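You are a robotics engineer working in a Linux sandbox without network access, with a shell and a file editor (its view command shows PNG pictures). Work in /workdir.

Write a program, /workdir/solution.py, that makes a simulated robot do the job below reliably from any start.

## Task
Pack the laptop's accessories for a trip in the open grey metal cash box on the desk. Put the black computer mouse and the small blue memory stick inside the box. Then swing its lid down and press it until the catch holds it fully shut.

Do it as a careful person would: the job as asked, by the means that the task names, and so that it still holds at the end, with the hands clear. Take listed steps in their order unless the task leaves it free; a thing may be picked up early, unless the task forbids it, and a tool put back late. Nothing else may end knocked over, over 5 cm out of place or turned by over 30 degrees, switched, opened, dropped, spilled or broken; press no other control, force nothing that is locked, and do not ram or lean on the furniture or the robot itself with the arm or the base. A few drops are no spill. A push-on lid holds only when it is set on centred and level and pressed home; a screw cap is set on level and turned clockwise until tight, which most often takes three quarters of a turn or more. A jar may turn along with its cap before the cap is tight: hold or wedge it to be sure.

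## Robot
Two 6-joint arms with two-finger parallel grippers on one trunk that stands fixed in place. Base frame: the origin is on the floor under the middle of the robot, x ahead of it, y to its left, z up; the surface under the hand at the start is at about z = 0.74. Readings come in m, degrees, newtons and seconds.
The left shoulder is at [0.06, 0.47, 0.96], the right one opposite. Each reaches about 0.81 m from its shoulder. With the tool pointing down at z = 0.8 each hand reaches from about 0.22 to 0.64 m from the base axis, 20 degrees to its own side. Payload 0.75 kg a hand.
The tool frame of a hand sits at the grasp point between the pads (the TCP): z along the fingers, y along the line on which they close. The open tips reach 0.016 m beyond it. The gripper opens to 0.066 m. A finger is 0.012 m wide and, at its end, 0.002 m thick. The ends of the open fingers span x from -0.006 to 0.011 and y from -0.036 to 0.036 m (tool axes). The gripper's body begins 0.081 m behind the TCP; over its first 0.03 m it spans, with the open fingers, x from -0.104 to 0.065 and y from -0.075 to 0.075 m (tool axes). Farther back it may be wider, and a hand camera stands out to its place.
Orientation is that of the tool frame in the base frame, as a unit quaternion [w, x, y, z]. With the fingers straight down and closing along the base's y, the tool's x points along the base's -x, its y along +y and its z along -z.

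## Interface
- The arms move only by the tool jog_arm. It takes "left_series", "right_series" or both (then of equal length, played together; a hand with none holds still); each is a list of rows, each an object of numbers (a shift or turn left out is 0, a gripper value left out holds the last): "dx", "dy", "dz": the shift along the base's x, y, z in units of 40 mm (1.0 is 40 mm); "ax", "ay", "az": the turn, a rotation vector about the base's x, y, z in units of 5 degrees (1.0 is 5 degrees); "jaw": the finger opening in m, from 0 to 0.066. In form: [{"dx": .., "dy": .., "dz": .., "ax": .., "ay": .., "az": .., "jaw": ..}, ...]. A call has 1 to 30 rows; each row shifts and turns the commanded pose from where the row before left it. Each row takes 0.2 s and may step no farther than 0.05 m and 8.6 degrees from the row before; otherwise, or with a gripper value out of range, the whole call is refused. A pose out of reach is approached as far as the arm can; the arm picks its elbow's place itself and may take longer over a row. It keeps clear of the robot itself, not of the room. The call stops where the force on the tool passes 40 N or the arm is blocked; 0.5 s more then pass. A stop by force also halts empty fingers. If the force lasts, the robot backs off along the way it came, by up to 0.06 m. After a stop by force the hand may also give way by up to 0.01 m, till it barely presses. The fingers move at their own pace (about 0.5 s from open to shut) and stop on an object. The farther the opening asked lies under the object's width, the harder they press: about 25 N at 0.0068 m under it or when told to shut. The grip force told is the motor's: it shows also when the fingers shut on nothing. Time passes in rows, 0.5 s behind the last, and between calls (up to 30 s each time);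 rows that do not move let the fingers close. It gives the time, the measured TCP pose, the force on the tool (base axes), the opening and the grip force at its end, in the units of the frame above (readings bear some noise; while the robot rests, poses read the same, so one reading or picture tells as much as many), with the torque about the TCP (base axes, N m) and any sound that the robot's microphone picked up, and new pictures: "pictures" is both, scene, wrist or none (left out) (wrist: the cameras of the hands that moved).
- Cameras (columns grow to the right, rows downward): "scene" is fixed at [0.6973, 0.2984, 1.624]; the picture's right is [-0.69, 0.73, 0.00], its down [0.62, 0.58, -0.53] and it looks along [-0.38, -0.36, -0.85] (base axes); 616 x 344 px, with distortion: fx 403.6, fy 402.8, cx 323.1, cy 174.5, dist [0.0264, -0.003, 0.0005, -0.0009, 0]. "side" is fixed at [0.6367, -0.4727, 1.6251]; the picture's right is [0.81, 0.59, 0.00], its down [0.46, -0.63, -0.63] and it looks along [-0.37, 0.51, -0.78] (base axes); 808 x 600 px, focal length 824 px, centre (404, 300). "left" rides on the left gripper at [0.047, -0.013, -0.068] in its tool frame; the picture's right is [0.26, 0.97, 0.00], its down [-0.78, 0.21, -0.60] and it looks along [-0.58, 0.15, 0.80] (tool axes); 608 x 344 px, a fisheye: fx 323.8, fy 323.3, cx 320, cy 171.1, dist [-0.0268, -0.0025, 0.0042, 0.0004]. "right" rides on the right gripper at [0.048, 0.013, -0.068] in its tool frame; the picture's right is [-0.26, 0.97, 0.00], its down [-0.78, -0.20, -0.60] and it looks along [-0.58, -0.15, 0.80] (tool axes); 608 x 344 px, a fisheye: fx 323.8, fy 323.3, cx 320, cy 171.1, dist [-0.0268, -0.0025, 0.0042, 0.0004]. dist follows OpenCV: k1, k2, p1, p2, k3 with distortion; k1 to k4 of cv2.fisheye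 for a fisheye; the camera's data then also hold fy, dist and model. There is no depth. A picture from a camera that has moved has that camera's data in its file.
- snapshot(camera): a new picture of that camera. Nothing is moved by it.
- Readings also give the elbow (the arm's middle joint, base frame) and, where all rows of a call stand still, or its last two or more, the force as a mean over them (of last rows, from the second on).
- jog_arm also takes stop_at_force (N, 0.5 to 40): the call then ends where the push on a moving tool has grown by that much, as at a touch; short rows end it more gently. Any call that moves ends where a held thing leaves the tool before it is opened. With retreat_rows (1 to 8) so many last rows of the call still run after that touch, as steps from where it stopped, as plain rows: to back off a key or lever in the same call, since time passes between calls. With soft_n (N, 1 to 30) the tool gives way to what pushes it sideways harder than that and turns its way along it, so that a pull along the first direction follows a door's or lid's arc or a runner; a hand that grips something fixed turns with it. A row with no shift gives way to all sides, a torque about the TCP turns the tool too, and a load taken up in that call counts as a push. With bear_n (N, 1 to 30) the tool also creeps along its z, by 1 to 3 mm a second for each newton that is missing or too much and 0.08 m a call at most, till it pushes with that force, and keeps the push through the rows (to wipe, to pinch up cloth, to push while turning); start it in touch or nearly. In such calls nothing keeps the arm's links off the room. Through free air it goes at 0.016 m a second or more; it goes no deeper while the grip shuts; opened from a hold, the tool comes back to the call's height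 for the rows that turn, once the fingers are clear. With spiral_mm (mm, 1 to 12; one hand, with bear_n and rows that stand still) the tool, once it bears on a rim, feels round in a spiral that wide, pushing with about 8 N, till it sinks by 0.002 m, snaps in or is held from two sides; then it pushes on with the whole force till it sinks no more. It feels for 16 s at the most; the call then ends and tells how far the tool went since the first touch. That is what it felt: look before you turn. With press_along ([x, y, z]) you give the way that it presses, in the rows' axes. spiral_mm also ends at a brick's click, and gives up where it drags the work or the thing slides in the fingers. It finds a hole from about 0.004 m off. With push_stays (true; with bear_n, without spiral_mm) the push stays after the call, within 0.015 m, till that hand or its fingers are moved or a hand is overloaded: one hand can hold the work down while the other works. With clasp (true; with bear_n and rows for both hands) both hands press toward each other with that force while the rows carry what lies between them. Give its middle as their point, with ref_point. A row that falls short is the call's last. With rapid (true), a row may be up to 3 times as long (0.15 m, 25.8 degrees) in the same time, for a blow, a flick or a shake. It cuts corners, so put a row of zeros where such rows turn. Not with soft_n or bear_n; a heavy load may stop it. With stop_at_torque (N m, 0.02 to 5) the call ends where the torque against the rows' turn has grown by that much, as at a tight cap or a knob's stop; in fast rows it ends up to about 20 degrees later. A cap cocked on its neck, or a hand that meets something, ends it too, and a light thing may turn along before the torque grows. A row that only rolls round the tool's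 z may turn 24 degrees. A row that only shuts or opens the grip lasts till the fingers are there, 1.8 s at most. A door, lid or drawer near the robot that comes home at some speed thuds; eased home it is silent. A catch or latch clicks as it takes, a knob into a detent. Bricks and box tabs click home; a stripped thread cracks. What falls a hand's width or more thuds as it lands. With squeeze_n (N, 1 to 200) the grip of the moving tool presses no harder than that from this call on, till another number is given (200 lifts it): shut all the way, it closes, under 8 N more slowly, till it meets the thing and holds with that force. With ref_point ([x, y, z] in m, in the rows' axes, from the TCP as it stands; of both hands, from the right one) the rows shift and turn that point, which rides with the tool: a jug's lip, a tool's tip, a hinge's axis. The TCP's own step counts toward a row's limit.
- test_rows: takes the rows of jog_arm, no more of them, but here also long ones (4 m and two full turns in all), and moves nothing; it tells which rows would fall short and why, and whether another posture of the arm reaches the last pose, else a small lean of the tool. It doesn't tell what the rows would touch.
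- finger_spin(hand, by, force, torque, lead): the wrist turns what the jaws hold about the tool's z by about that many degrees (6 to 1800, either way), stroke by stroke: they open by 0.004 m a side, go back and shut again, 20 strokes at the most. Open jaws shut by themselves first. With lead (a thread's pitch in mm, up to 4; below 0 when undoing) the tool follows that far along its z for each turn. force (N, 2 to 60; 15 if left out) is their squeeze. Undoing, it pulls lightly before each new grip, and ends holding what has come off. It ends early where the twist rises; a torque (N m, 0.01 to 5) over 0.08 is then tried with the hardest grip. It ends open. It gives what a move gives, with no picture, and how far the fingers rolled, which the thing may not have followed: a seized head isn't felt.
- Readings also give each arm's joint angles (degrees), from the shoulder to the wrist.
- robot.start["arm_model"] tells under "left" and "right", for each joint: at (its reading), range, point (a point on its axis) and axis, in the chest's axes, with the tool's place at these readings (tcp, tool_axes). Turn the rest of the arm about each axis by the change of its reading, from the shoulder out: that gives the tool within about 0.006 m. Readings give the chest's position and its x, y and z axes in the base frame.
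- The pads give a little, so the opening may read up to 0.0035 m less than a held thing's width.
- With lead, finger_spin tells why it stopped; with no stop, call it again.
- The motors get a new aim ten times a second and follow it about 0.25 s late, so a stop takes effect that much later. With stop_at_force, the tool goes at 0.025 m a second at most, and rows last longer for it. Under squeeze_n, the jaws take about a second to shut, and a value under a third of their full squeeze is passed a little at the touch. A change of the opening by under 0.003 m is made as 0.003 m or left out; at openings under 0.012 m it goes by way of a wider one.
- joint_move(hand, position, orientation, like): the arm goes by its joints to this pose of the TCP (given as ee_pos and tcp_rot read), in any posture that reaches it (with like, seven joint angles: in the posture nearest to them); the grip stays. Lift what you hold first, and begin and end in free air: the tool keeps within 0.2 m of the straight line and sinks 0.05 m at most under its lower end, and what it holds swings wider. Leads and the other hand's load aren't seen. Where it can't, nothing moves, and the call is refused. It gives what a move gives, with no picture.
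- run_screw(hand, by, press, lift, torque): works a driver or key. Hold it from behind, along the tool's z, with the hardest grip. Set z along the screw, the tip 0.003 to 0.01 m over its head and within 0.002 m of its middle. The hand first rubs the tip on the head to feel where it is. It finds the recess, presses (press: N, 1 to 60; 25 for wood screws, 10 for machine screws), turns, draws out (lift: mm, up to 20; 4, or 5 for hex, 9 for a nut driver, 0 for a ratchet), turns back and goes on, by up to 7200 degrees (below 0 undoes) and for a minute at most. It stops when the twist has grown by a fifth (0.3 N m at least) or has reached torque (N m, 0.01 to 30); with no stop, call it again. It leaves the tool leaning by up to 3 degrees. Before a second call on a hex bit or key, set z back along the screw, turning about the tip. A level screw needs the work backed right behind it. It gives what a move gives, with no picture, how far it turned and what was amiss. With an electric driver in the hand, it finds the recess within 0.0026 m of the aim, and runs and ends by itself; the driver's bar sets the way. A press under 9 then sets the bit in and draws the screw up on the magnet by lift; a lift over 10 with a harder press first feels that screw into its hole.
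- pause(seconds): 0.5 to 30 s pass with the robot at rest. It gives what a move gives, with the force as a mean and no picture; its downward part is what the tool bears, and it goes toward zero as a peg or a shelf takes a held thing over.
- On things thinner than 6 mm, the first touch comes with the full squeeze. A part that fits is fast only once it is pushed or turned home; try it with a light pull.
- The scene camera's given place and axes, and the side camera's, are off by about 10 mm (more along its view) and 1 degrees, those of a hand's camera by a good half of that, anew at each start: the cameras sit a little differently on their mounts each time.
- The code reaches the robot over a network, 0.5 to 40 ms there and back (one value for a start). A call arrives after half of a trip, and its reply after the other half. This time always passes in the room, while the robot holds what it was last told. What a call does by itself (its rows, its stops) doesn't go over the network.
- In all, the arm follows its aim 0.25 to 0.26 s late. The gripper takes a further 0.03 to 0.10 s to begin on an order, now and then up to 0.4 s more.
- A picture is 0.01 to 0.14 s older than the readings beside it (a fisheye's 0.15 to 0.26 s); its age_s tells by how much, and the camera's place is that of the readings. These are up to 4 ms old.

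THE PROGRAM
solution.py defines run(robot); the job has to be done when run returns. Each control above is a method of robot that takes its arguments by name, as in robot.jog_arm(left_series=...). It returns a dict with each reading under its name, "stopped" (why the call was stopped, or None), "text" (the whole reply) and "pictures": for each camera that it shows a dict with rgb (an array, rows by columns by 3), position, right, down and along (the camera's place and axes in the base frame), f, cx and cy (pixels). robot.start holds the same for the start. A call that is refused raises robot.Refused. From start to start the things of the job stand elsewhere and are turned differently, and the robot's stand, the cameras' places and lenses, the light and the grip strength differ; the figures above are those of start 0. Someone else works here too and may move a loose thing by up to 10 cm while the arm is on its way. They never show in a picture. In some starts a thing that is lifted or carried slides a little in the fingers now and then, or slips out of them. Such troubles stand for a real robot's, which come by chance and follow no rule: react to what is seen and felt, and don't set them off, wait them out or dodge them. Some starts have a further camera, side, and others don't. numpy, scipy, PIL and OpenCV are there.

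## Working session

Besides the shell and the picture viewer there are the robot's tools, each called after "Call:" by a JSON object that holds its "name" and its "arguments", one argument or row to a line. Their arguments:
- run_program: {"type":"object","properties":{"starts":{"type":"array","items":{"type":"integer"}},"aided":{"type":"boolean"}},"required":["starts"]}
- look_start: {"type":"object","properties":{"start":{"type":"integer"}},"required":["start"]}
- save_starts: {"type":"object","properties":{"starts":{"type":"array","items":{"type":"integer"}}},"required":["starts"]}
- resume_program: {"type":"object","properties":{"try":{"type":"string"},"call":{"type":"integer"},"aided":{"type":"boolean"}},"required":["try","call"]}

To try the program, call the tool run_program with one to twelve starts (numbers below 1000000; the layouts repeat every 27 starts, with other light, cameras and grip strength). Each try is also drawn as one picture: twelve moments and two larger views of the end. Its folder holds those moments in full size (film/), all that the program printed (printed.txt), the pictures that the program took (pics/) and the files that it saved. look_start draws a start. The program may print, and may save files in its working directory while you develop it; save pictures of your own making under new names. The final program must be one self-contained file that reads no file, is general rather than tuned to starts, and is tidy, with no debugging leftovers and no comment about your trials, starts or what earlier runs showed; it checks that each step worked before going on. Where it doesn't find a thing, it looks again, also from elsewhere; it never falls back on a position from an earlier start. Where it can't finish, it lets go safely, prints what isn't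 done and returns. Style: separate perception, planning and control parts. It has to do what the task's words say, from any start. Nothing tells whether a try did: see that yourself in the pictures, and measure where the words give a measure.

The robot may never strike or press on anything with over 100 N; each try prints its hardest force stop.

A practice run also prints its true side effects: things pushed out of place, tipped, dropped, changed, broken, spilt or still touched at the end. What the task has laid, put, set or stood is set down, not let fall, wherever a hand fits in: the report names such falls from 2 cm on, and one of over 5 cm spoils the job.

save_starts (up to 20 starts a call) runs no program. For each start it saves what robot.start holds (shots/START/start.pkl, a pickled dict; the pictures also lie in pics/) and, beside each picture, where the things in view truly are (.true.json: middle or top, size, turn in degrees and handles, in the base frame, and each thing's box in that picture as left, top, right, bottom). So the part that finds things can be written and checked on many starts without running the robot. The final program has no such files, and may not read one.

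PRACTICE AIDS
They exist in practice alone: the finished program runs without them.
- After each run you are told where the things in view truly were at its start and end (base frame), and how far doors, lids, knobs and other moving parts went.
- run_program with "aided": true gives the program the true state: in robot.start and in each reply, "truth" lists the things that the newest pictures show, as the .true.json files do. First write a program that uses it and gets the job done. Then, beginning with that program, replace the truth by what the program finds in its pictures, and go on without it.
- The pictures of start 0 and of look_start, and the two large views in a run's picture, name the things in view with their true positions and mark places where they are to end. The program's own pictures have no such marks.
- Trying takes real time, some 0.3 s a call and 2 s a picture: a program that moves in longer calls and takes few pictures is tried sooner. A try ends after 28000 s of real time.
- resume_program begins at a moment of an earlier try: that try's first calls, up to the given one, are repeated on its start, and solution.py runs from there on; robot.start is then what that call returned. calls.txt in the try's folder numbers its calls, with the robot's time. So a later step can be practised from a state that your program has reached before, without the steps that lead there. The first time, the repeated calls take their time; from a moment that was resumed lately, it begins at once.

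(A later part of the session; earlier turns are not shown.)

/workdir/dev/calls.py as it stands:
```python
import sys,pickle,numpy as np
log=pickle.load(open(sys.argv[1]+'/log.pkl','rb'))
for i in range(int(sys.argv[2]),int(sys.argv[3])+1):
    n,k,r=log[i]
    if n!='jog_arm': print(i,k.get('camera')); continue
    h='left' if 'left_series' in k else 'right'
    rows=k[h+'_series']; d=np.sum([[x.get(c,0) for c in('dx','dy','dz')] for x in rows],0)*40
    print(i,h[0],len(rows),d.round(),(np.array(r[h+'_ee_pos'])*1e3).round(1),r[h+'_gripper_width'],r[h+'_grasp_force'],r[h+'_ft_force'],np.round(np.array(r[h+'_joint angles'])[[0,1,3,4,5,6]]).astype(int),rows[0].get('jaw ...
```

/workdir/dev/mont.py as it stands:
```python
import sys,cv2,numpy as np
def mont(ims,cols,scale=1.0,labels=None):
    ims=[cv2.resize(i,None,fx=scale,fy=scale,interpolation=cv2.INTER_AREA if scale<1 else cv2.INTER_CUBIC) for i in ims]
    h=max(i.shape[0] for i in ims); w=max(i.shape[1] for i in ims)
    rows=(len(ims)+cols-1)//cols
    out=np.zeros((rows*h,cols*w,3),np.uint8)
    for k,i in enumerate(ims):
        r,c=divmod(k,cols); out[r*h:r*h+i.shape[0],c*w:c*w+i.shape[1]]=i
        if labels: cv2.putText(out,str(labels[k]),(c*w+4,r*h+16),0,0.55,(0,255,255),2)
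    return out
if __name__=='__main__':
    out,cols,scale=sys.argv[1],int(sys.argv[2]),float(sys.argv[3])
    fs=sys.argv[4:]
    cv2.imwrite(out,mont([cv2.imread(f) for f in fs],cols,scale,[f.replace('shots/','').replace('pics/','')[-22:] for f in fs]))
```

```bash
cd /workdir; for s in 212 205 191 201; do echo == $s; cut -c1-220 runs/022_start$s/dbg.txt | grep -v "close \[" | head -60; done; grep -n -i "stop" runs/022_start205/calls.txt | head
```

```text
== 212
[19] survey [ 0.506 -0.178  3.194] {'laptop': array([0.431, 0.357, 4.72 ]), 'mug': array([ 0.684,  0.13 , -0.01 ]), 'phone stand': array([ 0.652, -0.029,  4.71 ]), 'computer mouse': array([0.483, 0.115, 0.259, 0.   ]), '
[19]   options 2.1
[19] computer mouse [0.483 0.115 0.259 0.   ] left [8. 0.] 195
[35]    feel left 34.1 step 9.0 moved 0.8 trail 4.2 side [-3.2  1.5 -0.4] F [4.4, -3.9, 3.4]
[36]    feel left 33.2 step 9.0 moved 6.5 trail 6.7 side [-1.   1.6 -0.1] F [-3.4, 2.5, 5.2]
[37]    feel left 26.8 step 9.0 moved 7.7 trail 8.0 side [-0.   2.   0.1] F [0.8, -1.3, 5.6]
[38]    feel left 19.1 step 9.0 moved 10.8 trail 6.1 side [ 2.1 -1.2  0.2] F [-6.3, 4.5, 4.9]
[39]    feel left 8.2 step 3.0 moved 4.5 trail 4.6 side [ 2.4 -1.6  0.3] F [-14.5, 13.0, 5.0]
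[40]    feel left 3.7 step 3.0 moved 3.3 trail 4.3 side [-0.  -1.2 -0. ] F [-13.6, 11.3, 5.6]
[41]    feel left 0.4 step 3.0 moved 0.3 trail 7.0 side [-1.4  0.4 -0.2] F [-15.2, 13.1, 7.9]
[42]    feel left 0.0 step 3.0 moved 0.3 trail 9.7 side [-2.3  1.3 -0.3] F [-3.6, 2.3, 10.3]
[42]   touch short -0.3
[44]   grip 0.059
[47]   lift 10 0.059
[48]   lift 68 0.059
[48]  to [ 0.345 -0.02   3.142  0.   ] relay
[53]   box check (array([-0.9,  0.7,  0.1]), array([0.73, 0.72]))
[54]    feel left 72.2 step 9.0 moved 7.8 trail 3.3 side [ 1.  0. -0.] F [0.3, -1.9, 3.8]
[55]    feel left 64.4 step 9.0 moved 7.0 trail 5.3 side [ 0.9  0.5 -0. ] F [-0.1, 0.1, 4.1]
[56]    feel left 57.4 step 9.0 moved 8.1 trail 6.2 side [ 0.9  1.8 -0. ] F [1.0, -2.4, 4.6]
[57]    feel left 49.3 step 9.0 moved 10.9 trail 4.3 side [ 0.6 -1.1 -0. ] F [-3.8, 7.4, 3.8]
[58]    feel left 38.4 step 9.0 moved 9.5 trail 3.8 side [ 0.  -0.3 -0. ] F [-4.8, 7.2, 3.1]
[59]    feel left 28.9 step 9.0 moved 7.9 trail 4.9 side [-0.2  0.5 -0. ] F [-0.5, -0.1, 4.2]
[60]    feel left 21.0 step 9.0 moved 7.9 trail 6.0 side [-0.1  1.  -0. ] F [1.5, -3.5, 4.0]
[61]    feel left 13.1 step 5.1 moved 5.0 trail 6.1 side [-0.1  0.2 -0. ] F [1.0, -3.6, 4.5]
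[62]    feel left 8.1 step 3.0 moved 4.0 trail 5.1 side [ 0.3 -0.2 -0. ] F [0.4, -2.6, 3.5]
[63]    feel left 4.1 step 3.0 moved 3.4 trail 4.7 side [ 0.3 -0.9 -0. ] F [-0.2, 0.1, 5.6]
[64]    feel left 0.7 step 3.0 moved 0.3 trail 7.4 side [ 0.2 -0.9 -0. ] F [-3.6, 8.0, 7.1]
[65]    feel left 0.4 step 3.0 moved 0.3 trail 10.1 side [-0.8  0.8 -0. ] F [-10.4, 19.3, 9.5]
[65]   rests short 0.1 0.059
[69]   options 0.5
[69] computer mouse [ 0.34  -0.016  3.098  0.   ] right [0. 0.] 178
[86]    feel left 35.2 step 9.0 moved 6.8 trail 0.5 side [0.4 0.2 0. ] F [-10.5, -17.1, 4.2]
[87]    feel left 28.4 step 9.0 moved 7.0 trail 2.5 side [-0.2 -1.   0. ] F [-4.6, -7.5, 4.2]
[88]    feel left 21.4 step 9.0 moved 8.1 trail 3.4 side [ 0.7 -1.9  0. ] F [-2.5, -2.3, 4.6]
[89]    feel left 13.3 step 5.3 moved 4.2 trail 4.5 side [-0.6 -2.   0. ] F [1.1, 3.6, 5.4]
[90]    feel left 9.1 step 3.0 moved 3.4 trail 4.1 side [-0.4 -0.5  0. ] F [1.6, 4.7, 3.9]
[91]    feel left 5.7 step 3.0 moved 5.0 trail 2.1 side [0.7 1.4 0. ] F [-8.4, -12.9, 3.3]
[92]    feel left 0.7 step 3.0 moved 0.9 trail 4.2 side [0.7 1.4 0. ] F [-5.1, -8.2, 8.5]
[93]    feel left -0.2 step 3.0 moved 0.1 trail 7.1 side [0.3 1.2 0. ] F [-3.9, -7.9, 12.3]
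[93]   touch short -0.3
[95]   grip 0.059
[98]   lift 12 0.059
[99]   lift 69 0.059
[99]  to [ 4.610e-01 -1.780e-01  7.121e+00  4.000e-03] in box
[104]   box check (array([ 1. , -8.6,  0.4]), array([0.59, 0.59]))
[105]    feel left 76.6 step 9.0 moved 0.7 trail -2.6 side [-1.4 -0.  -0. ] F [9.3, 6.5, 1.8]
[106]    feel left 75.9 step 9.0 moved 3.3 trail 3.1 side [-2.2 -0.  -0. ] F [4.6, 2.8, 3.9]
[107]    feel left 72.6 step 9.0 moved 7.9 trail 4.2 side [-1.3 -0.1 -0. ] F [1.7, 0.8, 4.9]
[108]    feel left 64.7 step 9.0 moved 8.7 trail 4.5 side [-0.2 -0.5 -0. ] F [3.0, 2.5, 4.5]
[109]    feel left 56.0 step 9.0 moved 9.0 trail 4.5 side [ 0.5 -0.  -0. ] F [3.9, 1.9, 5.2]
[110]    feel left 47.0 step 9.0 moved 9.1 trail 4.4 side [ 0.9  0.7 -0. ] F [-0.6, -0.3, 4.3]
[111]    feel left 37.9 step 9.0 moved 9.2 trail 4.2 side [ 0.4  0.4 -0. ] F [2.2, 0.2, 4.5]
[112]    feel left 28.7 step 9.0 moved 9.3 trail 3.9 side [ 0.5  0.2 -0. ] F [-0.5, -1.2, 3.6]
[113]    feel left 19.4 step 9.0 moved 9.2 trail 3.7 side [ 0.4  0.1 -0. ] F [-1.2, -0.6, 3.9]
[114]    feel left 10.2 step 3.0 moved 2.6 trail 4.1 side [ 0.5 -0.1 -0. ] F [-0.9, -0.5, 4.4]
[115]    feel left 7.6 step 3.0 moved 2.7 trail 4.4 side [ 0.2 -1.4 -0. ] F [-1.2, 0.1, 4.9]
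[116]    feel left 4.9 step 3.0 moved 2.8 trail 4.6 side [-0.4 -1.1 -0. ] F [2.9, 2.4, 4.3]
[117]    feel left 2.1 step 3.0 moved 1.4 trail 6.2 side [ 0.1 -0.9 -0. ] F [3.9, 3.3, 6.5]
[118]    feel left 0.7 step 3.0 moved 0.4 trail 8.8 side [-0.  -0.7 -0. ] F [-6.3, -3.7, 10.5]
== 205
[19] survey [ 0.366 -0.065  4.002] {'laptop': array([0.495, 0.415, 4.698]), 'mug': array([ 0.748,  0.183, -0.003]), 'phone stand': array([0.71 , 0.023, 4.692]), 'computer mouse': array([ 0.503,  0.14 , -0.093,  0.   ]), 
[19]   options 0.9
[19] computer mouse [ 0.503  0.14  -0.093  0.   ] left [16.  0.] 175
[32]    feel left 36.4 step 9.0 moved 6.3 trail 3.8 side [0.5 0.2 0.1] F [-14.0, 12.6, 4.4]
[33]    feel left 30.0 step 9.0 moved 9.9 trail 2.9 side [1.1 0.5 0.3] F [-14.8, 10.8, 4.7]
[34]    feel left 20.1 step 9.0 moved 8.3 trail 3.6 side [0.8 0.7 0.2] F [-14.6, 11.9, 4.6]
[35]    feel left 11.8 step 3.8 moved 3.9 trail 3.5 side [ 0.1 -0.1  0. ] F [-14.0, 12.0, 5.0]
[36]    feel left 7.9 step 3.0 moved 3.1 trail 3.4 side [-0.  -0.2 -0. ] F [-15.1, 12.7, 5.4]
[37]    feel left 4.8 step 3.0 moved 3.9 trail 2.5 side [-0.3 -0.6 -0.1] F [-14.6, 11.5, 6.6]
[38]    feel left 0.9 step 3.0 moved 1.5 trail 4.0 side [-0.3 -0.6 -0.1] F [-16.0, 11.5, 6.3]
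[39]    feel left -0.6 step 3.0 moved 0.6 trail 6.4 side [-1.9  0.7 -0.6] F [-18.8, 13.4, 10.9]
[40]    feel left -1.2 step 3.0 moved 0.0 trail 9.4 side [-2.6  1.  -0.8] F [-11.2, 7.3, 13.7]
[40]   touch short -1.2
[42]   grip 0.0589
[45]   lift 12 0.0589
[46]   lift 68 0.0589
[46]  to [ 3.940e-01 -2.900e-02  9.238e+00  4.000e-03] in box
[51]   box check (array([ 1.4,  1. , -0. ]), array([0.72, 0.71]))
[52]    feel left 73.1 step 9.0 moved 4.6 trail 2.5 side [-0.3  1.2 -0. ] F [3.3, -5.9, 5.0]
[53]    feel left 68.5 step 9.0 moved 8.8 trail 2.7 side [ 0.3  0.  -0. ] F [3.0, -4.9, 4.9]
[54]    feel left 59.7 step 9.0 moved 10.3 trail 1.4 side [ 0.9 -0.5 -0. ] F [-2.6, 5.4, 3.8]
[55]    feel left 49.4 step 9.0 moved 10.1 trail 0.3 side [ 1.3 -0.8 -0. ] F [-3.6, 7.0, 3.5]
[56]    feel left 39.3 step 9.0 moved 9.3 trail 0.0 side [ 1.  -0.5 -0. ] F [-4.2, 6.4, 3.9]
[57]    feel left 30.0 step 9.0 moved 7.2 trail 1.8 side [-1.5  0.9 -0. ] F [-0.1, -0.9, 3.8]
[58]    feel left 22.8 step 9.0 moved 8.4 trail 2.4 side [-0.7  0.5 -0. ] F [2.5, -5.9, 4.7]
[59]    feel left 14.4 step 6.4 moved 6.6 trail 2.3 side [-0.1 -0.6 -0. ] F [2.9, -6.3, 4.9]
[60]    feel left 7.8 step 3.0 moved 7.3 trail -2.0 side [ 1.3 -2.9 -0. ] F [-13.8, 24.1, 2.7]
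[61]    feel left 0.5 step 3.0 moved 1.5 trail -0.5 side [-0.  -0.9  0. ] F [-13.4, 25.7, 4.0]
[62]    feel left -1.0 step 3.0 moved 0.4 trail 2.1 side [-0.7  2.8  0. ] F [0.4, -1.7, 6.5]
[63]    feel left -1.4 step 3.0 moved 0.1 trail 5.0 side [-0.8  2.8  0. ] F [8.2, -16.4, 8.3]
[64]    feel left -1.5 step 3.0 moved -0.1 trail 8.1 side [-0.7  2.6  0. ] F [5.0, -11.3, 8.8]
[64]   rests short -1.4 0.0589
[68]   options 1.1
[68] memory stick [0.311 0.139 2.364 0.   ] left [8. 0.] 315
[80]    feel left 36.0 step 9.0 moved 8.8 trail 6.9 side [-0.1 -0.4 -0. ] F [0.9, -3.7, 5.7]
[81]    feel left 27.1 step 9.0 moved 8.1 trail 7.8 side [-0.8 -0.4  0. ] F [3.6, -3.6, 5.5]
[82]    feel left 19.0 step 9.0 moved 8.6 trail 8.2 side [-0.1 -0.1 -0. ] F [3.5, -1.7, 6.5]
[83]    feel left 10.4 step 3.0 moved 4.7 trail 6.5 side [ 1.2  0.  -0.1] F [1.4, -0.7, 5.3]
[84]    feel left 5.7 step 3.0 moved 3.2 trail 6.3 side [ 0.9  0.1 -0.1] F [0.9, 0.1, 5.9]
[85]    feel left 2.5 step 3.0 moved 1.8 trail 7.6 side [-0.   0.7  0.1] F [4.7, -6.5, 12.8]
[86]    feel left 0.8 step 3.0 moved -0.0 trail 10.6 side [-0.1  0.7  0.1] F [5.4, -7.1, 16.9]
[87]    feel left 0.8 step 3.0 moved 0.0 trail 13.6 side [-0.1  0.6  0.1] F [-1.2, -0.1, 19.5]
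[87]   touch short 0.8
[89]   grip 0.0168
[91]   lift 9 0.0168
[92]   lift 70 0.0168
[92]  to [ 3.170e-01 -8.200e-02  8.714e+00  4.000e-03] in box
[99]   ENDED EARLY clock: 151.4
[101]   box check (array([ 0.8,  0.8, -0. ]), array([0.72, 0.8 ]))
[102]    feel left 75.0 step 9.0 moved 6.0 trail 3.0 side [-0.4  2.5 -0. ] F [7.4, -16.0, 3.5]
[103]    feel left 69.0 step 9.0 moved 8.3 trail 3.7 side [-0.5  1.1 -0. ] F [6.2, -15.6, 3.8]
[104]    feel left 60.7 step 9.0 moved 5.2 trail 7.5 side [-1.  -0.7 -0. ] F [4.7, -12.0, 3.9]
[105]    feel left 55.5 step 9.0 moved 4.9 trail 11.6 side [-1.5  0.9 -0. ] F [0.1, 2.6, 3.7]
[106]    feel left 50.6 step 9.0 moved 7.8 trail 12.8 side [-0.9  0.9 -0. ] F [3.6, -5.7, 5.5]
[107]    feel left 42.8 step 9.0 moved 8.0 trail 13.8 side [ 0.1 -1.2 -0. ] F [3.6, -7.7, 5.6]
[108]    feel left 34.8 step 9.0 moved 12.3 trail 10.5 side [ 0.8 -1.9 -0. ] F [-2.2, 6.0, 4.2]
[109]    feel left 22.5 step 9.0 moved 12.1 trail 7.4 side [ 2.2 -2.8 -0. ] F [-11.8, 28.7, 4.5]
[110]    feel left 10.4 step 3.0 moved 2.9 trail 7.5 side [ 0.9  0.7 -0. ] F [-10.7, 21.3, 4.4]
[111]    feel left 7.5 step 3.0 moved 0.4 trail 10.1 side [ 0.2  2.9 -0. ] F [-3.2, 7.5, 5.5]
[112]    feel left 7.1 step 3.0 moved 6.6 trail 6.5 side [ 0.6  0.5 -0. ] F [5.4, -11.9, 2.3]
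== 191
[19] survey [ 0.479 -0.075  2.867] {'laptop': array([0.534, 0.363, 4.715]), 'mug': array([ 0.789,  0.134, -0.044]), 'phone stand': array([ 0.754, -0.024,  4.704]), 'computer mouse': array([0.594, 0.126, 0.393, 0.   ]), '
[19]   options 3.9
[19] computer mouse [0.594 0.126 0.393 0.   ] left [32.  0.] 203
[34]    feel left 36.3 step 9.0 moved 4.1 trail 0.6 side [0.2 1.6 0.5] F [-20.4, 18.7, 4.7]
[35]    feel left 32.2 step 9.0 moved 9.6 trail -0.0 side [0.4 0.2 0.3] F [-20.2, 16.9, 5.0]
[36]    feel left 22.6 step 9.0 moved 8.1 trail 0.9 side [-0.8 -1.  -0.7] F [-19.2, 17.2, 5.7]
[37]    feel left 14.5 step 6.5 moved 6.3 trail 1.2 side [-0.1 -0.5 -0.2] F [-21.4, 19.0, 5.5]
[38]    feel left 8.3 step 3.0 moved 3.3 trail 0.9 side [-0.8  0.8 -0.3] F [-22.1, 19.5, 5.1]
[39]    feel left 5.0 step 3.0 moved 2.0 trail 1.9 side [-0.4  1.3  0. ] F [-5.1, 3.2, 3.9]
[40]    feel left 3.0 step 3.0 moved 0.9 trail 4.0 side [-1.5  1.3 -0.5] F [-15.8, 12.7, 7.4]
[41]    feel left 2.1 step 3.0 moved 0.2 trail 6.8 side [-1.7  1.8 -0.5] F [-11.0, 6.8, 8.9]
[42]    feel left 1.9 step 3.0 moved 0.1 trail 9.6 side [-1.7  1.9 -0.5] F [-12.4, 6.4, 11.0]
[42]   touch short 1.7
[44]   grip 0.059
[48]   lift 13 0.059
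[49] PRINT Trying again: the left arm stopped in row 5 (left hand): the held thing left the tool.
[55]   search 0 [(array([0.601, 0.113]), np.float64(1.0)), (array([0.598, 0.117]), np.float64(1.0)), (array([0.599, 0.115]), np.float64(1.0))]
[55]   options 5.6
[55] computer mouse [0.599 0.115 0.372 0.   ] left [24. -9.] 201
[67]    feel left 34.8 step 9.0 moved 6.9 trail 7.5 side [ 2.3 -0.8  1.1] F [-14.9, 12.3, 4.7]
[68]    feel left 27.9 step 9.0 moved 9.1 trail 7.5 side [0.6 2.3 0.3] F [-20.4, 16.8, 3.8]
[69]    feel left 18.8 step 9.0 moved 9.2 trail 7.2 side [ 1.2 -0.3  0.6] F [-19.0, 15.5, 5.2]
[70]    feel left 9.6 step 3.0 moved 3.0 trail 7.2 side [-1.2  1.  -0.6] F [-21.4, 17.4, 5.1]
[71]    feel left 6.6 step 3.0 moved 2.4 trail 7.8 side [-1.5  0.5 -0.7] F [-0.2, -0.6, 4.2]
[72]    feel left 4.2 step 3.0 moved 4.0 trail 6.8 side [ 0.6 -0.7  0.3] F [-16.2, 13.4, 3.7]
[73]    feel left 0.2 step 3.0 moved 1.1 trail 8.7 side [ 0.2 -0.6  0.1] F [-22.5, 17.9, 6.0]
[74]    feel left -0.9 step 3.0 moved 0.9 trail 10.8 side [-1.7  1.3 -0.8] F [-24.9, 19.1, 9.1]
[75]    feel left -1.8 step 3.0 moved 0.2 trail 13.6 side [-2.1  1.6 -1. ] F [-11.6, 7.3, 10.2]
[75]   touch short -2.0
[76]  slide [-0.03  -0.011 -0.376  0.   ]
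[77]    skim err [ 0.1 -3.   1.2] trail 2.5 0.0601 [23.1, -17.1, 0.5]
[78]    skim err [-5.  -4.1  1. ] trail 5.2 0.0601 [-6.8, 7.5, 2.2]
[79]    skim err [-9.5 -4.9  1.3] trail 4.7 0.0601 [20.5, -13.9, 3.2]
[80]    skim err [-9.3 -4.3  1.3] trail 5.0 0.0601 [22.3, -12.4, 1.7]
[81]    skim err [-5.5 -2.1  1.2] trail 5.1 0.0601 [22.4, -11.5, -0.3]
[82]    skim err [-5.1 -1.2  1.5] trail 4.7 0.0601 [20.0, -10.0, 1.9]
[83]    skim err [-5.  -0.4  1.6] trail 4.9 0.0601 [19.8, -9.5, 0.9]
[87]   options 2.2
[87] computer mouse [0.568 0.103 3.152 0.   ] left [32.  0.] 181
[97]    feel left 36.4 step 9.0 moved 8.8 trail 7.0 side [-0.2  0.6 -0.1] F [-14.4, 14.0, 4.1]
[98]    feel left 27.6 step 9.0 moved 8.6 trail 7.4 side [-0.2 -0.3 -0.1] F [-15.3, 12.9, 5.9]
[99]    feel left 19.0 step 9.0 moved 9.0 trail 7.4 side [ 0.3 -0.4  0.2] F [-15.7, 13.1, 5.4]
[100]    feel left 10.0 step 3.0 moved 3.0 trail 7.4 side [-0.  -0.1 -0. ] F [-16.2, 12.7, 6.3]
[101]    feel left 7.1 step 3.0 moved 3.7 trail 6.7 side [0.1 1.4 0.1] F [-15.6, 13.7, 5.6]
[102]    feel left 3.3 step 3.0 moved 1.9 trail 7.8 side [0.  0.8 0. ] F [-16.0, 14.1, 7.4]
[103]    feel left 1.5 step 3.0 moved 0.8 trail 10.1 side [-0.9  1.8 -0.5] F [-17.7, 15.9, 10.3]
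[104]    feel left 0.7 step 3.0 moved 0.2 trail 12.8 side [-1.3  2.3 -0.8] F [-13.2, 9.0, 9.6]
[104]   touch short 0.5
[106]   grip 0.059
[109]   lift 11 0.059
[110]   lift 70 0.059
[110]  to [ 0.436 -0.061  2.867  0.004] in box
[115]   box check (array([ 0. , -5.7,  0.2]), array([0.69, 0.72]))
[116]    feel left 73.1 step 9.0 moved 7.4 trail 9.8 side [ 0.9 -0.  -0. ] F [0.5, 0.4, 4.8]
[117]    feel left 65.7 step 9.0 moved 8.6 trail 10.2 side [ 1.6  0.6 -0. ] F [2.5, -6.0, 5.1]
[118]    feel left 57.1 step 9.0 moved 10.7 trail 8.5 side [ 1.1  0.4 -0. ] F [-2.3, 2.1, 3.6]
[119]    feel left 46.4 step 9.0 moved 11.0 trail 6.5 side [ 0.7 -1.9 -0. ] F [-8.9, 17.0, 3.2]
[120]    feel left 35.4 step 9.0 moved 10.1 trail 5.4 side [ 0.2 -1.3 -0. ] F [-12.7, 22.4, 5.1]
[121]    feel left 25.3 step 9.0 moved 5.4 trail 9.0 side [-1.6  1.4 -0. ] F [-0.1, -1.2, 4.2]
[122]    feel left 19.9 step 9.0 moved 8.9 trail 9.1 side [-0.7  0.8 -0. ] F [-0.8, 0.0, 3.9]
== 201
[19] survey [ 0.407 -0.142  2.701] {'laptop': array([0.436, 0.357, 4.719]), 'mug': array([0.687, 0.128, 0.048]), 'phone stand': array([ 0.658, -0.031,  4.71 ]), 'computer mouse': array([0.394, 0.084, 1.731, 0.   ]), 'mem
[19]   options 2.1
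[19] computer mouse [0.394 0.084 1.731 0.   ] right [-32.   0.] 99
[31]    feel left 35.8 step 9.0 moved 6.5 trail -0.1 side [-0.2  1.7  1.1] F [-12.7, -18.2, 6.1]
[32]    feel left 29.3 step 9.0 moved 9.8 trail -0.9 side [1.2 1.1 0.5] F [-14.7, -18.1, 5.5]
[33]    feel left 19.4 step 9.0 moved 8.2 trail -0.1 side [-0.6  1.   0.7] F [-14.3, -19.9, 5.0]
[34]    feel left 11.3 step 3.3 moved 3.3 trail -0.2 side [-1.1 -0.8 -0.3] F [-14.7, -20.5, 5.4]
[35]    feel left 7.9 step 3.0 moved 2.5 trail 0.4 side [-0.  -0.4 -0.2] F [-14.8, -20.1, 6.0]
[36]    feel left 5.5 step 3.0 moved 3.8 trail -0.4 side [0.  0.1 0.1] F [-14.8, -19.2, 6.1]
[37]    feel left 1.7 step 3.0 moved 1.9 trail 0.6 side [-0.6 -0.9 -0.5] F [-4.7, -7.9, 5.3]
[38]    feel left -0.3 step 3.0 moved 3.5 trail 0.2 side [-0.1  0.1  0.1] F [-16.7, -21.4, 6.3]
[39]    feel left -3.7 step 3.0 moved 0.6 trail 2.6 side [-1.1 -0.3 -0. ] F [-16.0, -20.6, 7.4]
[40]    feel left -4.3 step 3.0 moved 1.2 trail 4.4 side [-2.2 -2.4 -1.2] F [-16.4, -22.5, 8.0]
[41]    feel left -5.5 step 3.0 moved 0.1 trail 7.2 side [-2.4 -2.4 -1.2] F [0.4, -3.4, 8.5]
[42]    feel left -5.7 step 3.0 moved 0.6 trail 9.6 side [-2.6 -3.  -1.5] F [-12.5, -21.5, 11.4]
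[42]   touch short -6.3
[44]   grip 0.0589
[48]   lift 9 0.0589
[49] PRINT Trying again: the right arm stopped in row 5 (right hand): the held thing left the tool.
[56]   search 0 [(array([0.383, 0.083]), np.float64(1.0)), (array([0.382, 0.086]), np.float64(1.0)), (array([0.391, 0.087]), np.float64(0.96))]
[56]   options 3.1
[56] computer mouse [0.386 0.086 1.645 0.   ] left [0. 0.] 274
[66]    feel left 35.4 step 9.0 moved 9.1 trail 4.9 side [ 0.7 -0.7  0. ] F [-1.2, 1.0, 4.9]
[67]    feel left 26.3 step 9.0 moved 10.2 trail 3.7 side [ 0.1 -1.3  0. ] F [-3.8, 2.7, 5.5]
[68]    feel left 16.1 step 8.1 moved 9.8 trail 2.0 side [ 1.2 -3.1  0. ] F [-10.6, 12.9, 4.9]
[69]    feel left 6.3 step 3.0 moved 3.8 trail 1.1 side [-0.1 -1.4  0. ] F [-9.7, 13.2, 5.5]
[70]    feel left 2.5 step 3.0 moved 1.5 trail 2.7 side [-2.6  2.8  0. ] F [1.4, -1.9, 4.4]
[71]    feel left 1.0 step 3.0 moved 2.1 trail 3.6 side [-2.3  2.6  0. ] F [4.3, -3.2, 6.8]
[72]    feel left -1.1 step 3.0 moved -0.1 trail 6.7 side [-2.2  2.5  0. ] F [11.3, -13.2, 10.3]
[72]   touch short -1.0
[74]   grip 0.0589
[77]   lift 11 0.0589
[79]   lift 78 0.0586
[79]  to [0.32  0.055 4.189 0.   ] relay
[84]   box check (array([ 0.1,  1.2, -0. ]), array([0.65, 0.7 ]))
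[85]    feel left 74.0 step 9.0 moved 2.4 trail -11.4 side [-1.4  4.5 -0. ] F [8.8, -13.4, -1.3]
[86]    feel left 71.6 step 9.0 moved 3.6 trail -6.0 side [ 0.2  2.2 -0. ] F [6.5, -10.3, -0.2]
[87]    feel left 68.0 step 9.0 moved 2.8 trail 0.2 side [-0.5  1.9 -0. ] F [3.1, -6.6, 1.9]
[88]    feel left 65.2 step 9.0 moved 4.4 trail 4.8 side [-1.9  1.1 -0. ] F [0.4, -3.6, 4.5]
[89]    feel left 60.8 step 9.0 moved 9.1 trail 4.7 side [-0.9 -0.4 -0. ] F [0.3, -0.1, 4.1]
[90]    feel left 51.7 step 9.0 moved 11.5 trail 2.2 side [ 0.7 -2.6 -0. ] F [-2.8, 6.5, 3.1]
[91]    feel left 40.2 step 9.0 moved 10.1 trail 1.1 side [ 1.5 -2.1 -0. ] F [-6.7, 10.8, 3.8]
[92]    feel left 30.1 step 9.0 moved 10.2 trail -0.1 side [ 1.  -1.3 -0. ] F [-7.8, 13.5, 4.2]
[93]    feel left 19.9 step 9.0 moved 8.2 trail 0.7 side [-0.8  0.4 -0. ] F [-4.3, 7.4, 4.8]
[94]    feel left 11.7 step 3.7 moved 2.3 trail 2.1 side [-0.9  2.  -0. ] F [0.4, -0.3, 4.9]
[95]    feel left 9.4 step 3.0 moved 1.1 trail 4.0 side [-0.5  2.7 -0. ] F [1.4, -3.9, 4.9]
[96]    feel left 8.3 step 3.0 moved 4.1 trail 2.9 side [ 0.3  1.  -0. ] F [-2.3, 1.7, 4.0]
[97]    feel left 4.2 step 3.0 moved 2.4 trail 3.5 side [ 0.7  0.1 -0. ] F [-0.5, -0.9, 4.6]
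[98]    feel left 1.8 step 3.0 moved 0.2 trail 6.3 side [ 0.   0.6 -0. ] F [-2.6, 1.4, 8.7]
[99]    feel left 1.6 step 3.0 moved 0.1 trail 9.2 side [-0.7  1.4 -0. ] F [-7.2, 9.1, 10.2]
[99]   rests short 1.5 0.0586
[103]   options 0.8
[103] computer mouse [0.315 0.058 4.13  0.   ] right [-8.  0.] 417
[119]    feel left 34.8 step 9.0 moved 5.3 trail 12.6 side [-0.5 -1.  -0.2] F [-4.0, -7.3, 4.3]
[120]    feel left 29.4 step 9.0 moved 12.0 trail 9.6 side [0.5 0.9 0.1] F [-9.1, -18.4, 4.6]
[121]    feel left 17.4 step 9.0 moved 8.2 trail 10.3 side [0.7 0.4 0.1] F [-9.4, -22.0, 5.0]
[122]    feel left 9.2 step 3.0 moved 4.1 trail 9.3 side [0.7 0.3 0.1] F [-10.7, -21.8, 5.0]
[123]    feel left 5.1 step 3.0 moved 2.2 trail 10.0 side [ 0.4 -0.5 -0. ] F [-11.0, -21.2, 4.8]
[124]    feel left 2.9 step 3.0 moved 1.8 trail 11.2 side [ 0.2 -1.1 -0.1] F [-6.0, -11.2, 3.8]
[125]    feel left 1.1 step 3.0 moved 2.1 trail 12.1 side [-0.3 -0.  -0. ] F [-10.9, -21.8, 7.1]
```

View /workdir/runs/022_start212/film.png

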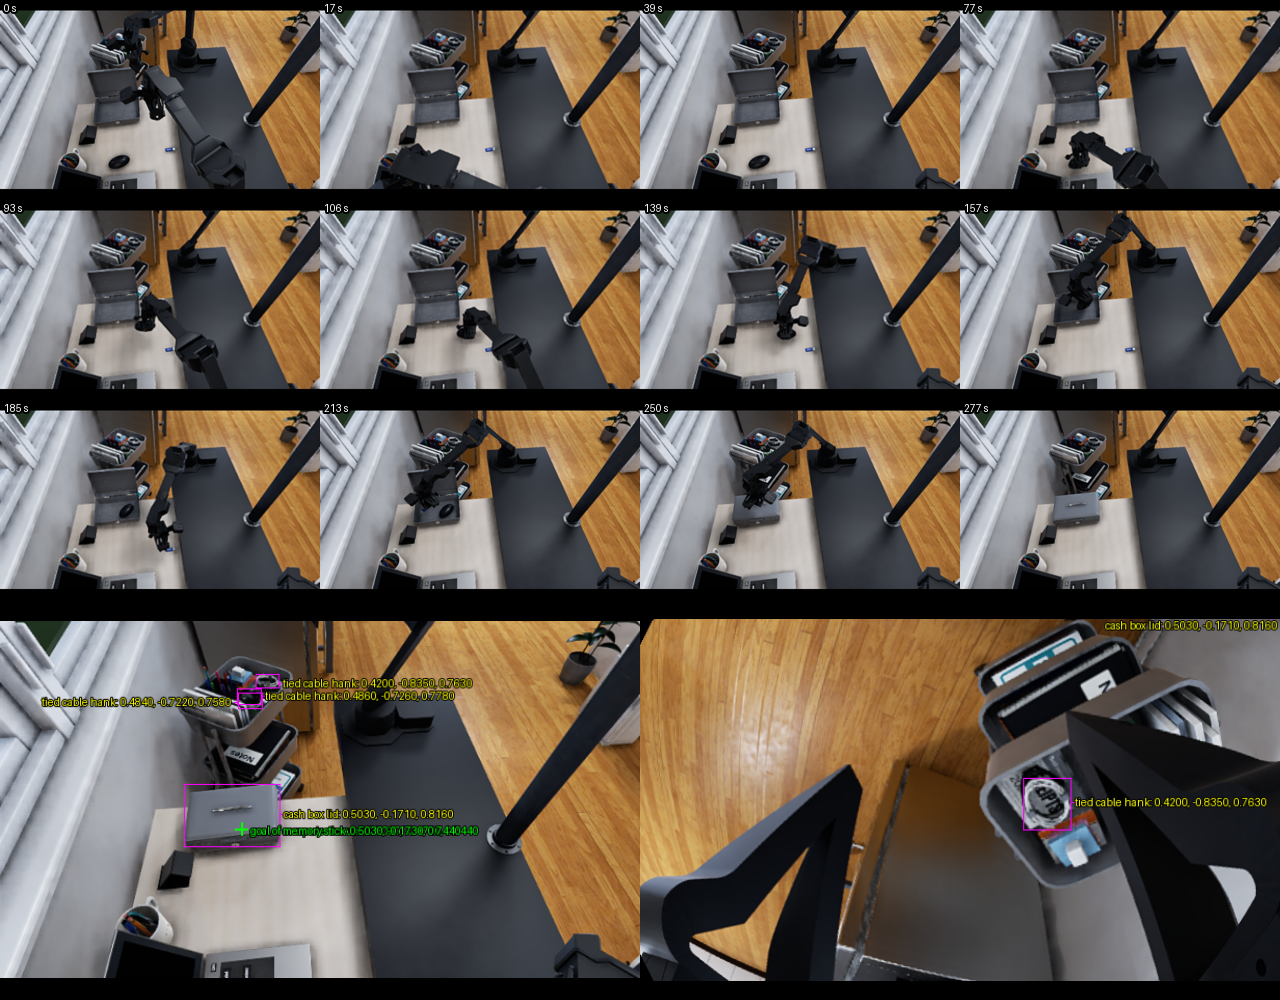

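```bash
cd /workdir; grep -v "feel left" runs/022_start212/dbg.txt | cut -c1-200 | tail -22; echo; python dev/calls.py runs/022_start205 93 101 2>&1 | cut -c1-260 | head -30; cat dev/showlog.py | head -30
```

```text
[127]   close [ 8.4 -1.1  2.   0. ] support 1.00 rise -12 
[130]   close [-0.7 -0.5  0.3  0. ] support 1.00 rise -8 
[132]   close [ 0.3 -0.4  0.3  0. ] support 1.00 rise -10 
[146]   touch short -2.2
[148]   grip 0.0172
[151]   lift 11 0.0172
[153]   lift 74 0.0172
[153]  to [ 5.650e-01 -1.610e-01  7.121e+00  4.000e-03] in box
[160]   box check (array([-0.1,  0. , -0. ]), array([0.58, 0.57]))
[173]   rests short -1.4 0.0172
[177]   close [ 6.7  2.6 -0.4  0. ] support 1.00 rise -1 
[182]   box check (array([ 0.2, -0.6,  0.1]), array([0.55, 0.65, 0.67]))
[182]   contents computer mouse [ 0.46  -0.18   0.835  0.   ]
[182]   contents memory stick [ 0.571 -0.16   0.8    0.   ]
[182] plan_swing right [ 0.516 -0.376  0.95 ] [ 0.    0.41 -0.91]
[186]   box check (array([0.2, 0. , 0.1]), array([0.7 , 0.73]))
[189]   swung 1 [3. 4. 0.]
[189] plan_press right [ 0.471 -0.119  0.881] [ 0.  0. -1.]
[192]   box check (array([-0.8,  5.7, -1. ]), array([0.48, 0.52]))
[205]   pressed 1 7.3 [-5.9 -4.7 20.9]
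[211]   lid [array([0.61, 0.49, 0.56]), array([0.42, 0.41, 0.42])]
[211] PRINT Done: the mouse and the memory stick are in the box and its lid is shut.

93 l 30 [  51. -164.   28.] [362.9 -31.7 866.5] 0.0168 28.9 [-15.1, 24.9, -1.6] [ 60  46  56  -4  68 -96]   
94 l 18 [-51. -42. -17.] [314.2 -73.7 849.4] 0.0168 29.1 [-12.0, 26.9, -0.8] [  66   57   37   -2   81 -155]   
95 l 2 [ -0.  -5. -13.] [315.3 -80.7 839.3] 0.0168 28.8 [3.4, -10.1, 4.5] [  66   58   37   -2   78 -155]   
96 l 1 [-1.  2. -4.] [312.8 -76.6 824.2] 0.0168 29.5 [9.5, -19.9, 0.6] [  66   58   40   -2   76 -155]   
97 l 1 [ 1. -2. 10.] [311.5 -76.6 824.1] 0.0168 28.7 [0.9, -2.6, -3.8] [  66   58   40   -2   76 -155]   
98 l 1 [ 2. -2. 10.] [312.7 -78.4 827.9] 0.0168 29.0 [7.6, -15.1, -3.6] [  66   58   39   -2   77 -155]   
99 l 1 [ 1. -1.  7.] [314.  -81.1 835.2] 0.0168 28.7 [-4.2, 8.1, -1.0] [  66   58   39   -2   77 -155]  stopped in row 1 (left hand): the force on the tool passed i 
100 scene
101 side
import sys,pickle,cv2,numpy as np
sys.path.insert(0,'/workdir/dev')
from mont import mont
log=pickle.load(open(sys.argv[1]+'/log.pkl','rb'))
a,b=int(sys.argv[2]),int(sys.argv[3])
srcs=sys.argv[4].split(',') if len(sys.argv)>4 else ('left','right')
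ims=[];lab=[]
for i,(n,k,r) in enumerate(log):
    if a<=i<=b and n=='snapshot' and k['camera'] in srcs:
        ims.append(r['pictures'][k['camera']]['rgb'][...,::-1].copy()); lab.append(f"{i} {k['camera']}")
cv2.imwrite('/workdir/pics/log.png',mont(ims,3,float(sys.argv[5]) if len(sys.argv)>5 else 0.75,lab)); print(lab)
```

```bash
cd /workdir; cat dev/parts/50_control.py
```

```text
# =============================================================================
# Control
# =============================================================================

class Trouble(Exception):
    """A step did not work out."""


Shot = namedtuple("Shot", "source rgb readings openings")


class Arm:
    """One arm: what it was told, what it reads, and its moves."""
    STEP, SWING = 0.028, 6 * DEG

    def __init__(self, robot, name):
        self.robot, self.name = robot, name
        self.model = ArmModel(robot.start["arm_model"][name], np.array(robot.start["chest position"]))
        self.read(robot.start)
        self.command = self.reading
        self.eye = HandEye(robot.start["pictures"][name], self.reading)
        self.clicks = 0

    def read(self, reply):
        w, x, y, z = reply[self.name + "_tcp_rot"]
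        self.reading = Pose(np.array(reply[self.name + "_ee_pos"]), Rotation.from_quat([x, y, z, w]).as_matrix())
        self.opening = reply[self.name + "_gripper_width"]
        self.force = np.array(reply[self.name + "_ft_force"])

    @property
    def pose(self):
        return self.model.as_true(self.reading)

    @property
    def joints(self):
        return self.model.joints(self.pose)

    @property
    def is_stretched(self):
        """Whether the elbow is so straight that the joints' friction alone may read as an overload."""
        return self.joints[1] - self.joints[2] < 38 * DEG

    def _send(self, rows, **options):
        """Plays the rows; False if they ended early near the limit of the arm's reach."""
        for first in range(0, len(rows), 30):
            try:
                reply = self.robot.jog_arm(**{self.name + "_series": rows[first:first + 30]}, **options)
            except self.robot.Refused as refusal:
                self.command = self.reading
                raise Trouble(f"a move of the {self.name} arm was refused ({refusal})") from refusal
            self.read(reply)
            self.clicks += "click" in str(reply.get("heard"))
            stop = reply["stopped"]
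            if stop or "out of reach" in reply["text"]:
                self.command = self.reading
                if stop and not ("passed its limit" in stop and self.is_stretched):
                    raise Trouble(f"the {self.name} arm {stop.split(';')[0]}")
                DBG("  ENDED EARLY", reply["text"].split("\n")[0])
                return False
        return True

    def _run(self, commands, rest=0):
        """Sends commanded poses, one to a row, and then rows of rest."""
        rows = []
        for command in commands:
            step = np.r_[(command.p - self.command.p) / 0.04, turn_vector(command.R @ self.command.R.T) / (5 * DEG)]
            rows.append(dict(zip(("dx", "dy", "dz", "ax", "ay", "az"), step.tolist())))
            self.command = command
        return self._send(rows + [{"dx": 0.0}] * rest)

    def follow(self, path, pace=1.0, sag=0.0):
        """Runs along a path of joint angles, easing in and out; returns whether it got to the end.

        It aims higher than the path by the sag.
        """
        fine = ndimage.zoom(path, (8, 1), order=1, mode="nearest")
        poses = self.model.as_read(self.model.pose(fine)).shifted(sag * UP)
        fading = np.linspace(1, 0, len(fine))[:, None]
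        poses = Pose(poses.p + fading * (self.command.p - poses.p[0]),
                     turn(fading * turn_vector(self.command.R @ poses.R[0].T)) @ poses.R)
        swings = np.linalg.norm(turn_vector(poses.R[1:] @ np.swapaxes(poses.R[:-1], 1, 2)), axis=1)
        shifts = np.linalg.norm(np.diff(poses.p, axis=0), axis=1)
        progress = np.r_[0, np.cumsum(np.maximum(shifts / self.STEP, swings / self.SWING))] / pace
        count = int(progress[-1]) + 4
        speeds = np.minimum(np.minimum(np.arange(1, count + 1), np.arange(count, 0, -1)), 3)
        marks = np.searchsorted(progress, np.cumsum(speeds) / speeds.sum() * progress[-1] - 1e-9)
        return self._run([poses.pick(min(mark, len(fine) - 1)) for mark in marks], rest=1)

    def shift(self, shift, swing=(0, 0, 0), step=0.012):
        """Shifts and turns the command along a straight line."""
        count = int(max(np.linalg.norm(shift) / step, np.linalg.norm(swing) / (4 * DEG))) + 1
        p, R = self.command
        self._run([Pose(p + share * shift, turn(share * np.array(swing)) @ R)
                   for share in np.arange(1, count + 1) / count])

    def grip(self, opening, squeeze=200):
        self._send([{"jaw": float(opening)}, {"dx": 0.0}], squeeze_n=squeeze)

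    def rest(self, seconds):
        self._run([], rest=round(seconds / 0.2))

    def holds(self, thing):
        return thing.half[2] < self.opening < 2 * thing.half[1] + 0.0035

    def error(self, goal):
        return goal.p - self.pose.p, turn_vector(goal.R @ self.pose.R.T)

    def settle(self, goal, tolerance=0.002):
        """Makes up for the joints' friction until the hand reads as being at the goal."""
        for _ in range(5):
            shift, swing = self.error(goal)
            if np.linalg.norm(shift) < tolerance and np.linalg.norm(swing) < 1.5 * DEG:
                break
            self.shift(0.9 * shift, 0.7 * swing)

    def trail(self, way):
        """How far the hand stays behind its command; it grows with the push on what the hand meets."""
        return (self.command.p - self.reading.p) @ way

    def feel_for(self, goal, way, beyond=0.014):
        """Goes down along the way, holding the line through the goal, until the hand is held up.

        That shows in a trail and an upward force beyond those of a free move.
        Returns how far before the goal it was.
        """
        free_trail, free_forces = 0.01, [8.0]
        for _ in range(45):
            shift, swing = self.error(goal)
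            left = shift @ way
            if left < -beyond:
                break
            step, before = np.clip(left - 0.008, 0.003, 0.009), self.reading.p
            self.shift(step * way + 0.7 * (shift - left * way), 0.5 * swing)
            if (self.reading.p - before) @ way > 0.75 * step and self.force[2] > 2:
                free_trail, free_forces = max(self.trail(way), 0), free_forces[-2:] + [self.force[2]]
            DBG("   feel left %.1f step %.1f moved %.1f trail %.1f side %s F %s" % (left * 1e3, step * 1e3, (self.reading.p - before) @ way * 1e3, self.trail(way) * 1e3, ((self.error(goal)[0] - (self.error(goal)[0] @ way) * way) * 1e3).round(1), self.force.tolist()))
            lag, push = self.trail(way) - free_trail, self.force[2] - np.median(free_forces)
            if lag > 0.012 or push > 12 or (lag > 0.005 and push > 3.5):
                break
        return self.error(goal)[0] @ way

    def skim(self, poses):
        """Goes through poses that lie close together, keeping the fingertips lightly on the desk."""
        for pose in poses:
            shift, swing = self.error(pose)
            sinking = np.clip(0.005 - self.trail(-UP), -0.002, 0.003)
            DBG("   skim err", (shift * 1e3).round(1), "trail %.1f" % (self.trail(-UP) * 1e3), self.opening, self.force.tolist())
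            self.shift(np.r_[0.9 * shift[:2], -sinking], 0.7 * swing)

    def press_down(self, force):
        """Presses on what the hand touches until it reads that force, or nearly as much as the robot allows."""
        for _ in range(20):
            if self.force[2] > force or np.linalg.norm(self.force) > 31:
                break
            self.shift(-0.002 * UP)
        self.rest(0.6)

    def back_off(self, way, distance=0.0):
        """Takes the push off, and goes back against the way by the distance."""
        self.shift(-(max(self.trail(way), 0) + distance) * way)


class Rig:
    """Both arms and all cameras."""

    def __init__(self, robot):
        self.robot = robot
        self.arms = {name: Arm(robot, name) for name in HANDS}
        self.fixed = {name: Camera(data) for name, data in robot.start["pictures"].items() if name not in HANDS}
        self.spreads = {name: (0.8 * DEG, 0.010) for name in self.fixed} | dict.fromkeys(HANDS, (2.8 * DEG, 0.005))

    def other(self, arm):
        return self.arms[HANDS[1 - HANDS.index(arm.name)]]

    def shot(self, source, pictures=None):
        pictures = pictures or self.robot.snapshot(camera=source)["pictures"]
        return Shot(source, pictures[source]["rgb"], {name: arm.reading for name, arm in self.arms.items()},
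                    {name: arm.opening for name, arm in self.arms.items()})

    def fixed_shots(self):
        return [self.shot(name) for name in self.fixed]

    def view(self, shot, known=None):
        """The shot with what is known by now about its camera; the robot and known blocks are masked out."""
        if shot.source in HANDS:
            arm = self.arms[shot.source]
            camera = arm.eye.camera(arm.model.as_true(shot.readings[arm.name]))
            hidden = arm.eye.finger_mask(shot.openings[arm.name])
        else:
            camera, hidden = self.fixed[shot.source], np.zeros(shot.rgb.shape[:2], np.uint8)
        for name, arm in self.arms.items():
            if name != shot.source:
                joints = arm.model.joints(arm.model.as_true(shot.readings[name]))
                centres, radii = arm_spheres(arm.model, joints, hand_spheres(shot.openings[name]))
                upper_arm = np.linspace(centres[-1], arm.model.shoulder, 8)
                mask_spheres(hidden, camera, np.r_[centres, upper_arm], np.r_[radii, [0.05] * 8] + 0.012)
        if known:
            mask_blocks(hidden, camera, known)
        return View(shot.source, shot.rgb, camera, self.spreads[shot.source], hidden)

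    def correct(self, views, fit):
        """Takes the camera errors of a fit over: as the hands' tilts and as the fixed cameras' places."""
        for source in {view.source for view in views}:
            own = [i for i, view in enumerate(views) if view.source == source]
            if source in HANDS:
                model = self.arms[source].model
                tilts = [fit.changes[i][:3] @ model.heading(views[i].camera.pivot) for i in own]
                model.tilt = model.tilt + np.average(tilts, axis=0, weights=fit.supports[own] ** 4)
                self.spreads[source] = (1.0 * DEG, 0.004)
            else:
                self.fixed[source] = views[own[-1]].camera.nudged(fit.changes[own[-1]])
                self.spreads[source] = (0.15 * DEG, 0.002)
```

```bash
cd /workdir; for d in runs/01[5-9]_* runs/02[0-2]_*; do [ -f $d/dbg.txt ] && echo "$d $(grep -E "^\[[0-9]+\] (computer mouse|memory stick) |left the tool|slipped|  lift |  grip " $d/dbg.txt | sed -E 's/^\[[0-9]+\] (computer mouse|memory stick) \[[^]]*\]/| \1/; s/^\[[0-9]+\] +//; s/PRINT Trying again: the (left|right) arm stopped in row ([0-9]+).*/SLIP row \2/; s/computer mouse/M/; s/memory stick/S/' | tr '\n' ' ')"; done | grep -E "SLIP|slipped" | cut -c1-420
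```

```text
runs/019_start157 | M left [-8. -9.] 337 | M left [-8.  0.] 328 grip 0.0589 lift 9 0.0589 | M left [-8.  0.] 328 grip 0.0589 lift 15 0.0589 SLIP row 5 | S left [24.  0.] 114 grip 0.0166 lift 9 0.0166 lift 75 0.0166 | S left [-16.  -9.] 220 grip 0.017 lift 7 0.017 lift 76 0.017 | M left [-8.  9.] 336 | M left [-16.   0.] 359 grip 0.0589 lift 13 0.0589 lift 68 0.0589 
runs/020_start146 | M left [24.  0.] 187 grip 0.059 lift 8 0.059 lift 77 0.059 | S left [ 8. -9.] 76 grip 0.0174 lift 7 0.0174 SLIP row 6 | S left [-16.   0.] 193 | S left [32. -9.] 366 grip 0.0169 lift 9 0.0169 lift 75 0.0169 
runs/020_start149 | M right [32.  0.] 197 grip 0.0587 lift 16 0.0587 lift 74 0.0587 SLIP row 7 | M left [16.  0.] 73 | M left [-16.   0.] 253 | M left [32.  0.] 74 | M left [-32.   0.] 254 | M left [16.  0.] 75 | M left [0. 0.] 74 | M left [32.  0.] 74 | M left [16.  0.] 74 | M left [-16.   0.] 257 | S right [ 0. -9.] 336 grip 0.017 lift 6 0.017 lift 70 0.017 | M left [16.  0.] 75 | M left [-16.   0.] 252 | M left [3
runs/021_start149 | M right [32.  0.] 197 grip 0.0587 lift 16 0.0587 lift 74 0.0587 SLIP row 7 | M left [16.  0.] 70 grip 0.05 lift 10 0.05 lift 78 0.05 SLIP row 8 | M right [24.  0.] 258 grip 0.052 lift 9 0.037 PRINT Trying again: the M slipped. | M left [24. 18.] 89 | M left [-40.  -9.] 259 | M right [-16.   0.] 450 grip 0.0498 lift 12 0.0498 lift 69 0.0498 | S right [ 0. -9.] 336 grip 0.017 lift 8 0.017 lift 74 0.
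runs/022_start191 | M left [32.  0.] 203 grip 0.059 lift 13 0.059 SLIP row 5 | M left [24. -9.] 201 | M left [32.  0.] 181 grip 0.059 lift 11 0.059 lift 70 0.059 | S left [8. 0.] 254 grip 0.0173 lift 11 0.0173 lift 69 0.0173 | S right [-24.   9.] 60 grip 0.0176 lift 10 0.0176 lift 79 0.0176 
runs/022_start201 | M right [-32.   0.] 99 grip 0.0589 lift 9 0.0589 SLIP row 5 | M left [0. 0.] 274 grip 0.0589 lift 11 0.0589 lift 78 0.0586 | M right [-8.  0.] 417 grip 0.059 lift 7 0.059 lift 76 0.0589 | S right [16.  9.] 289 grip 0.0174 lift 11 0.017 lift 78 0.017 
```

```bash
cd /workdir; for d in runs/01[5-9]_* runs/02[0-2]_*; do [ -f $d/dbg.txt ] && grep -E "^\[[0-9]+\] (computer mouse) " $d/dbg.txt | sed -E 's/^\[[0-9]+\] (computer mouse|memory stick) \[[^]]*\] (left|right) //; s/\] .*/]/' ; done | tr -s ' ' | sort | uniq -c
```

```text
      1 [ 0. 18.]
      1 [ 8. 18.]
      1 [-16. -4.]
      4 [-16. -9.]
     12 [-16. 0.]
      1 [-16. 18.]
      1 [-24. -9.]
      3 [-24. 0.]
      1 [-24. 9.]
      1 [-32. -9.]
     20 [-32. 0.]
      1 [-40. -9.]
      1 [-40. 18.]
      1 [-8. -9.]
     10 [-8. 0.]
      1 [-8. 9.]
      9 [0. 0.]
      1 [0. 9.]
     17 [16. 0.]
      1 [24. -9.]
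     13 [24. 0.]
      1 [24. 18.]
      1 [24. 9.]
     10 [32. 0.]
      1 [40. 0.]
      3 [8. 0.]
      1 [8. 9.]
```

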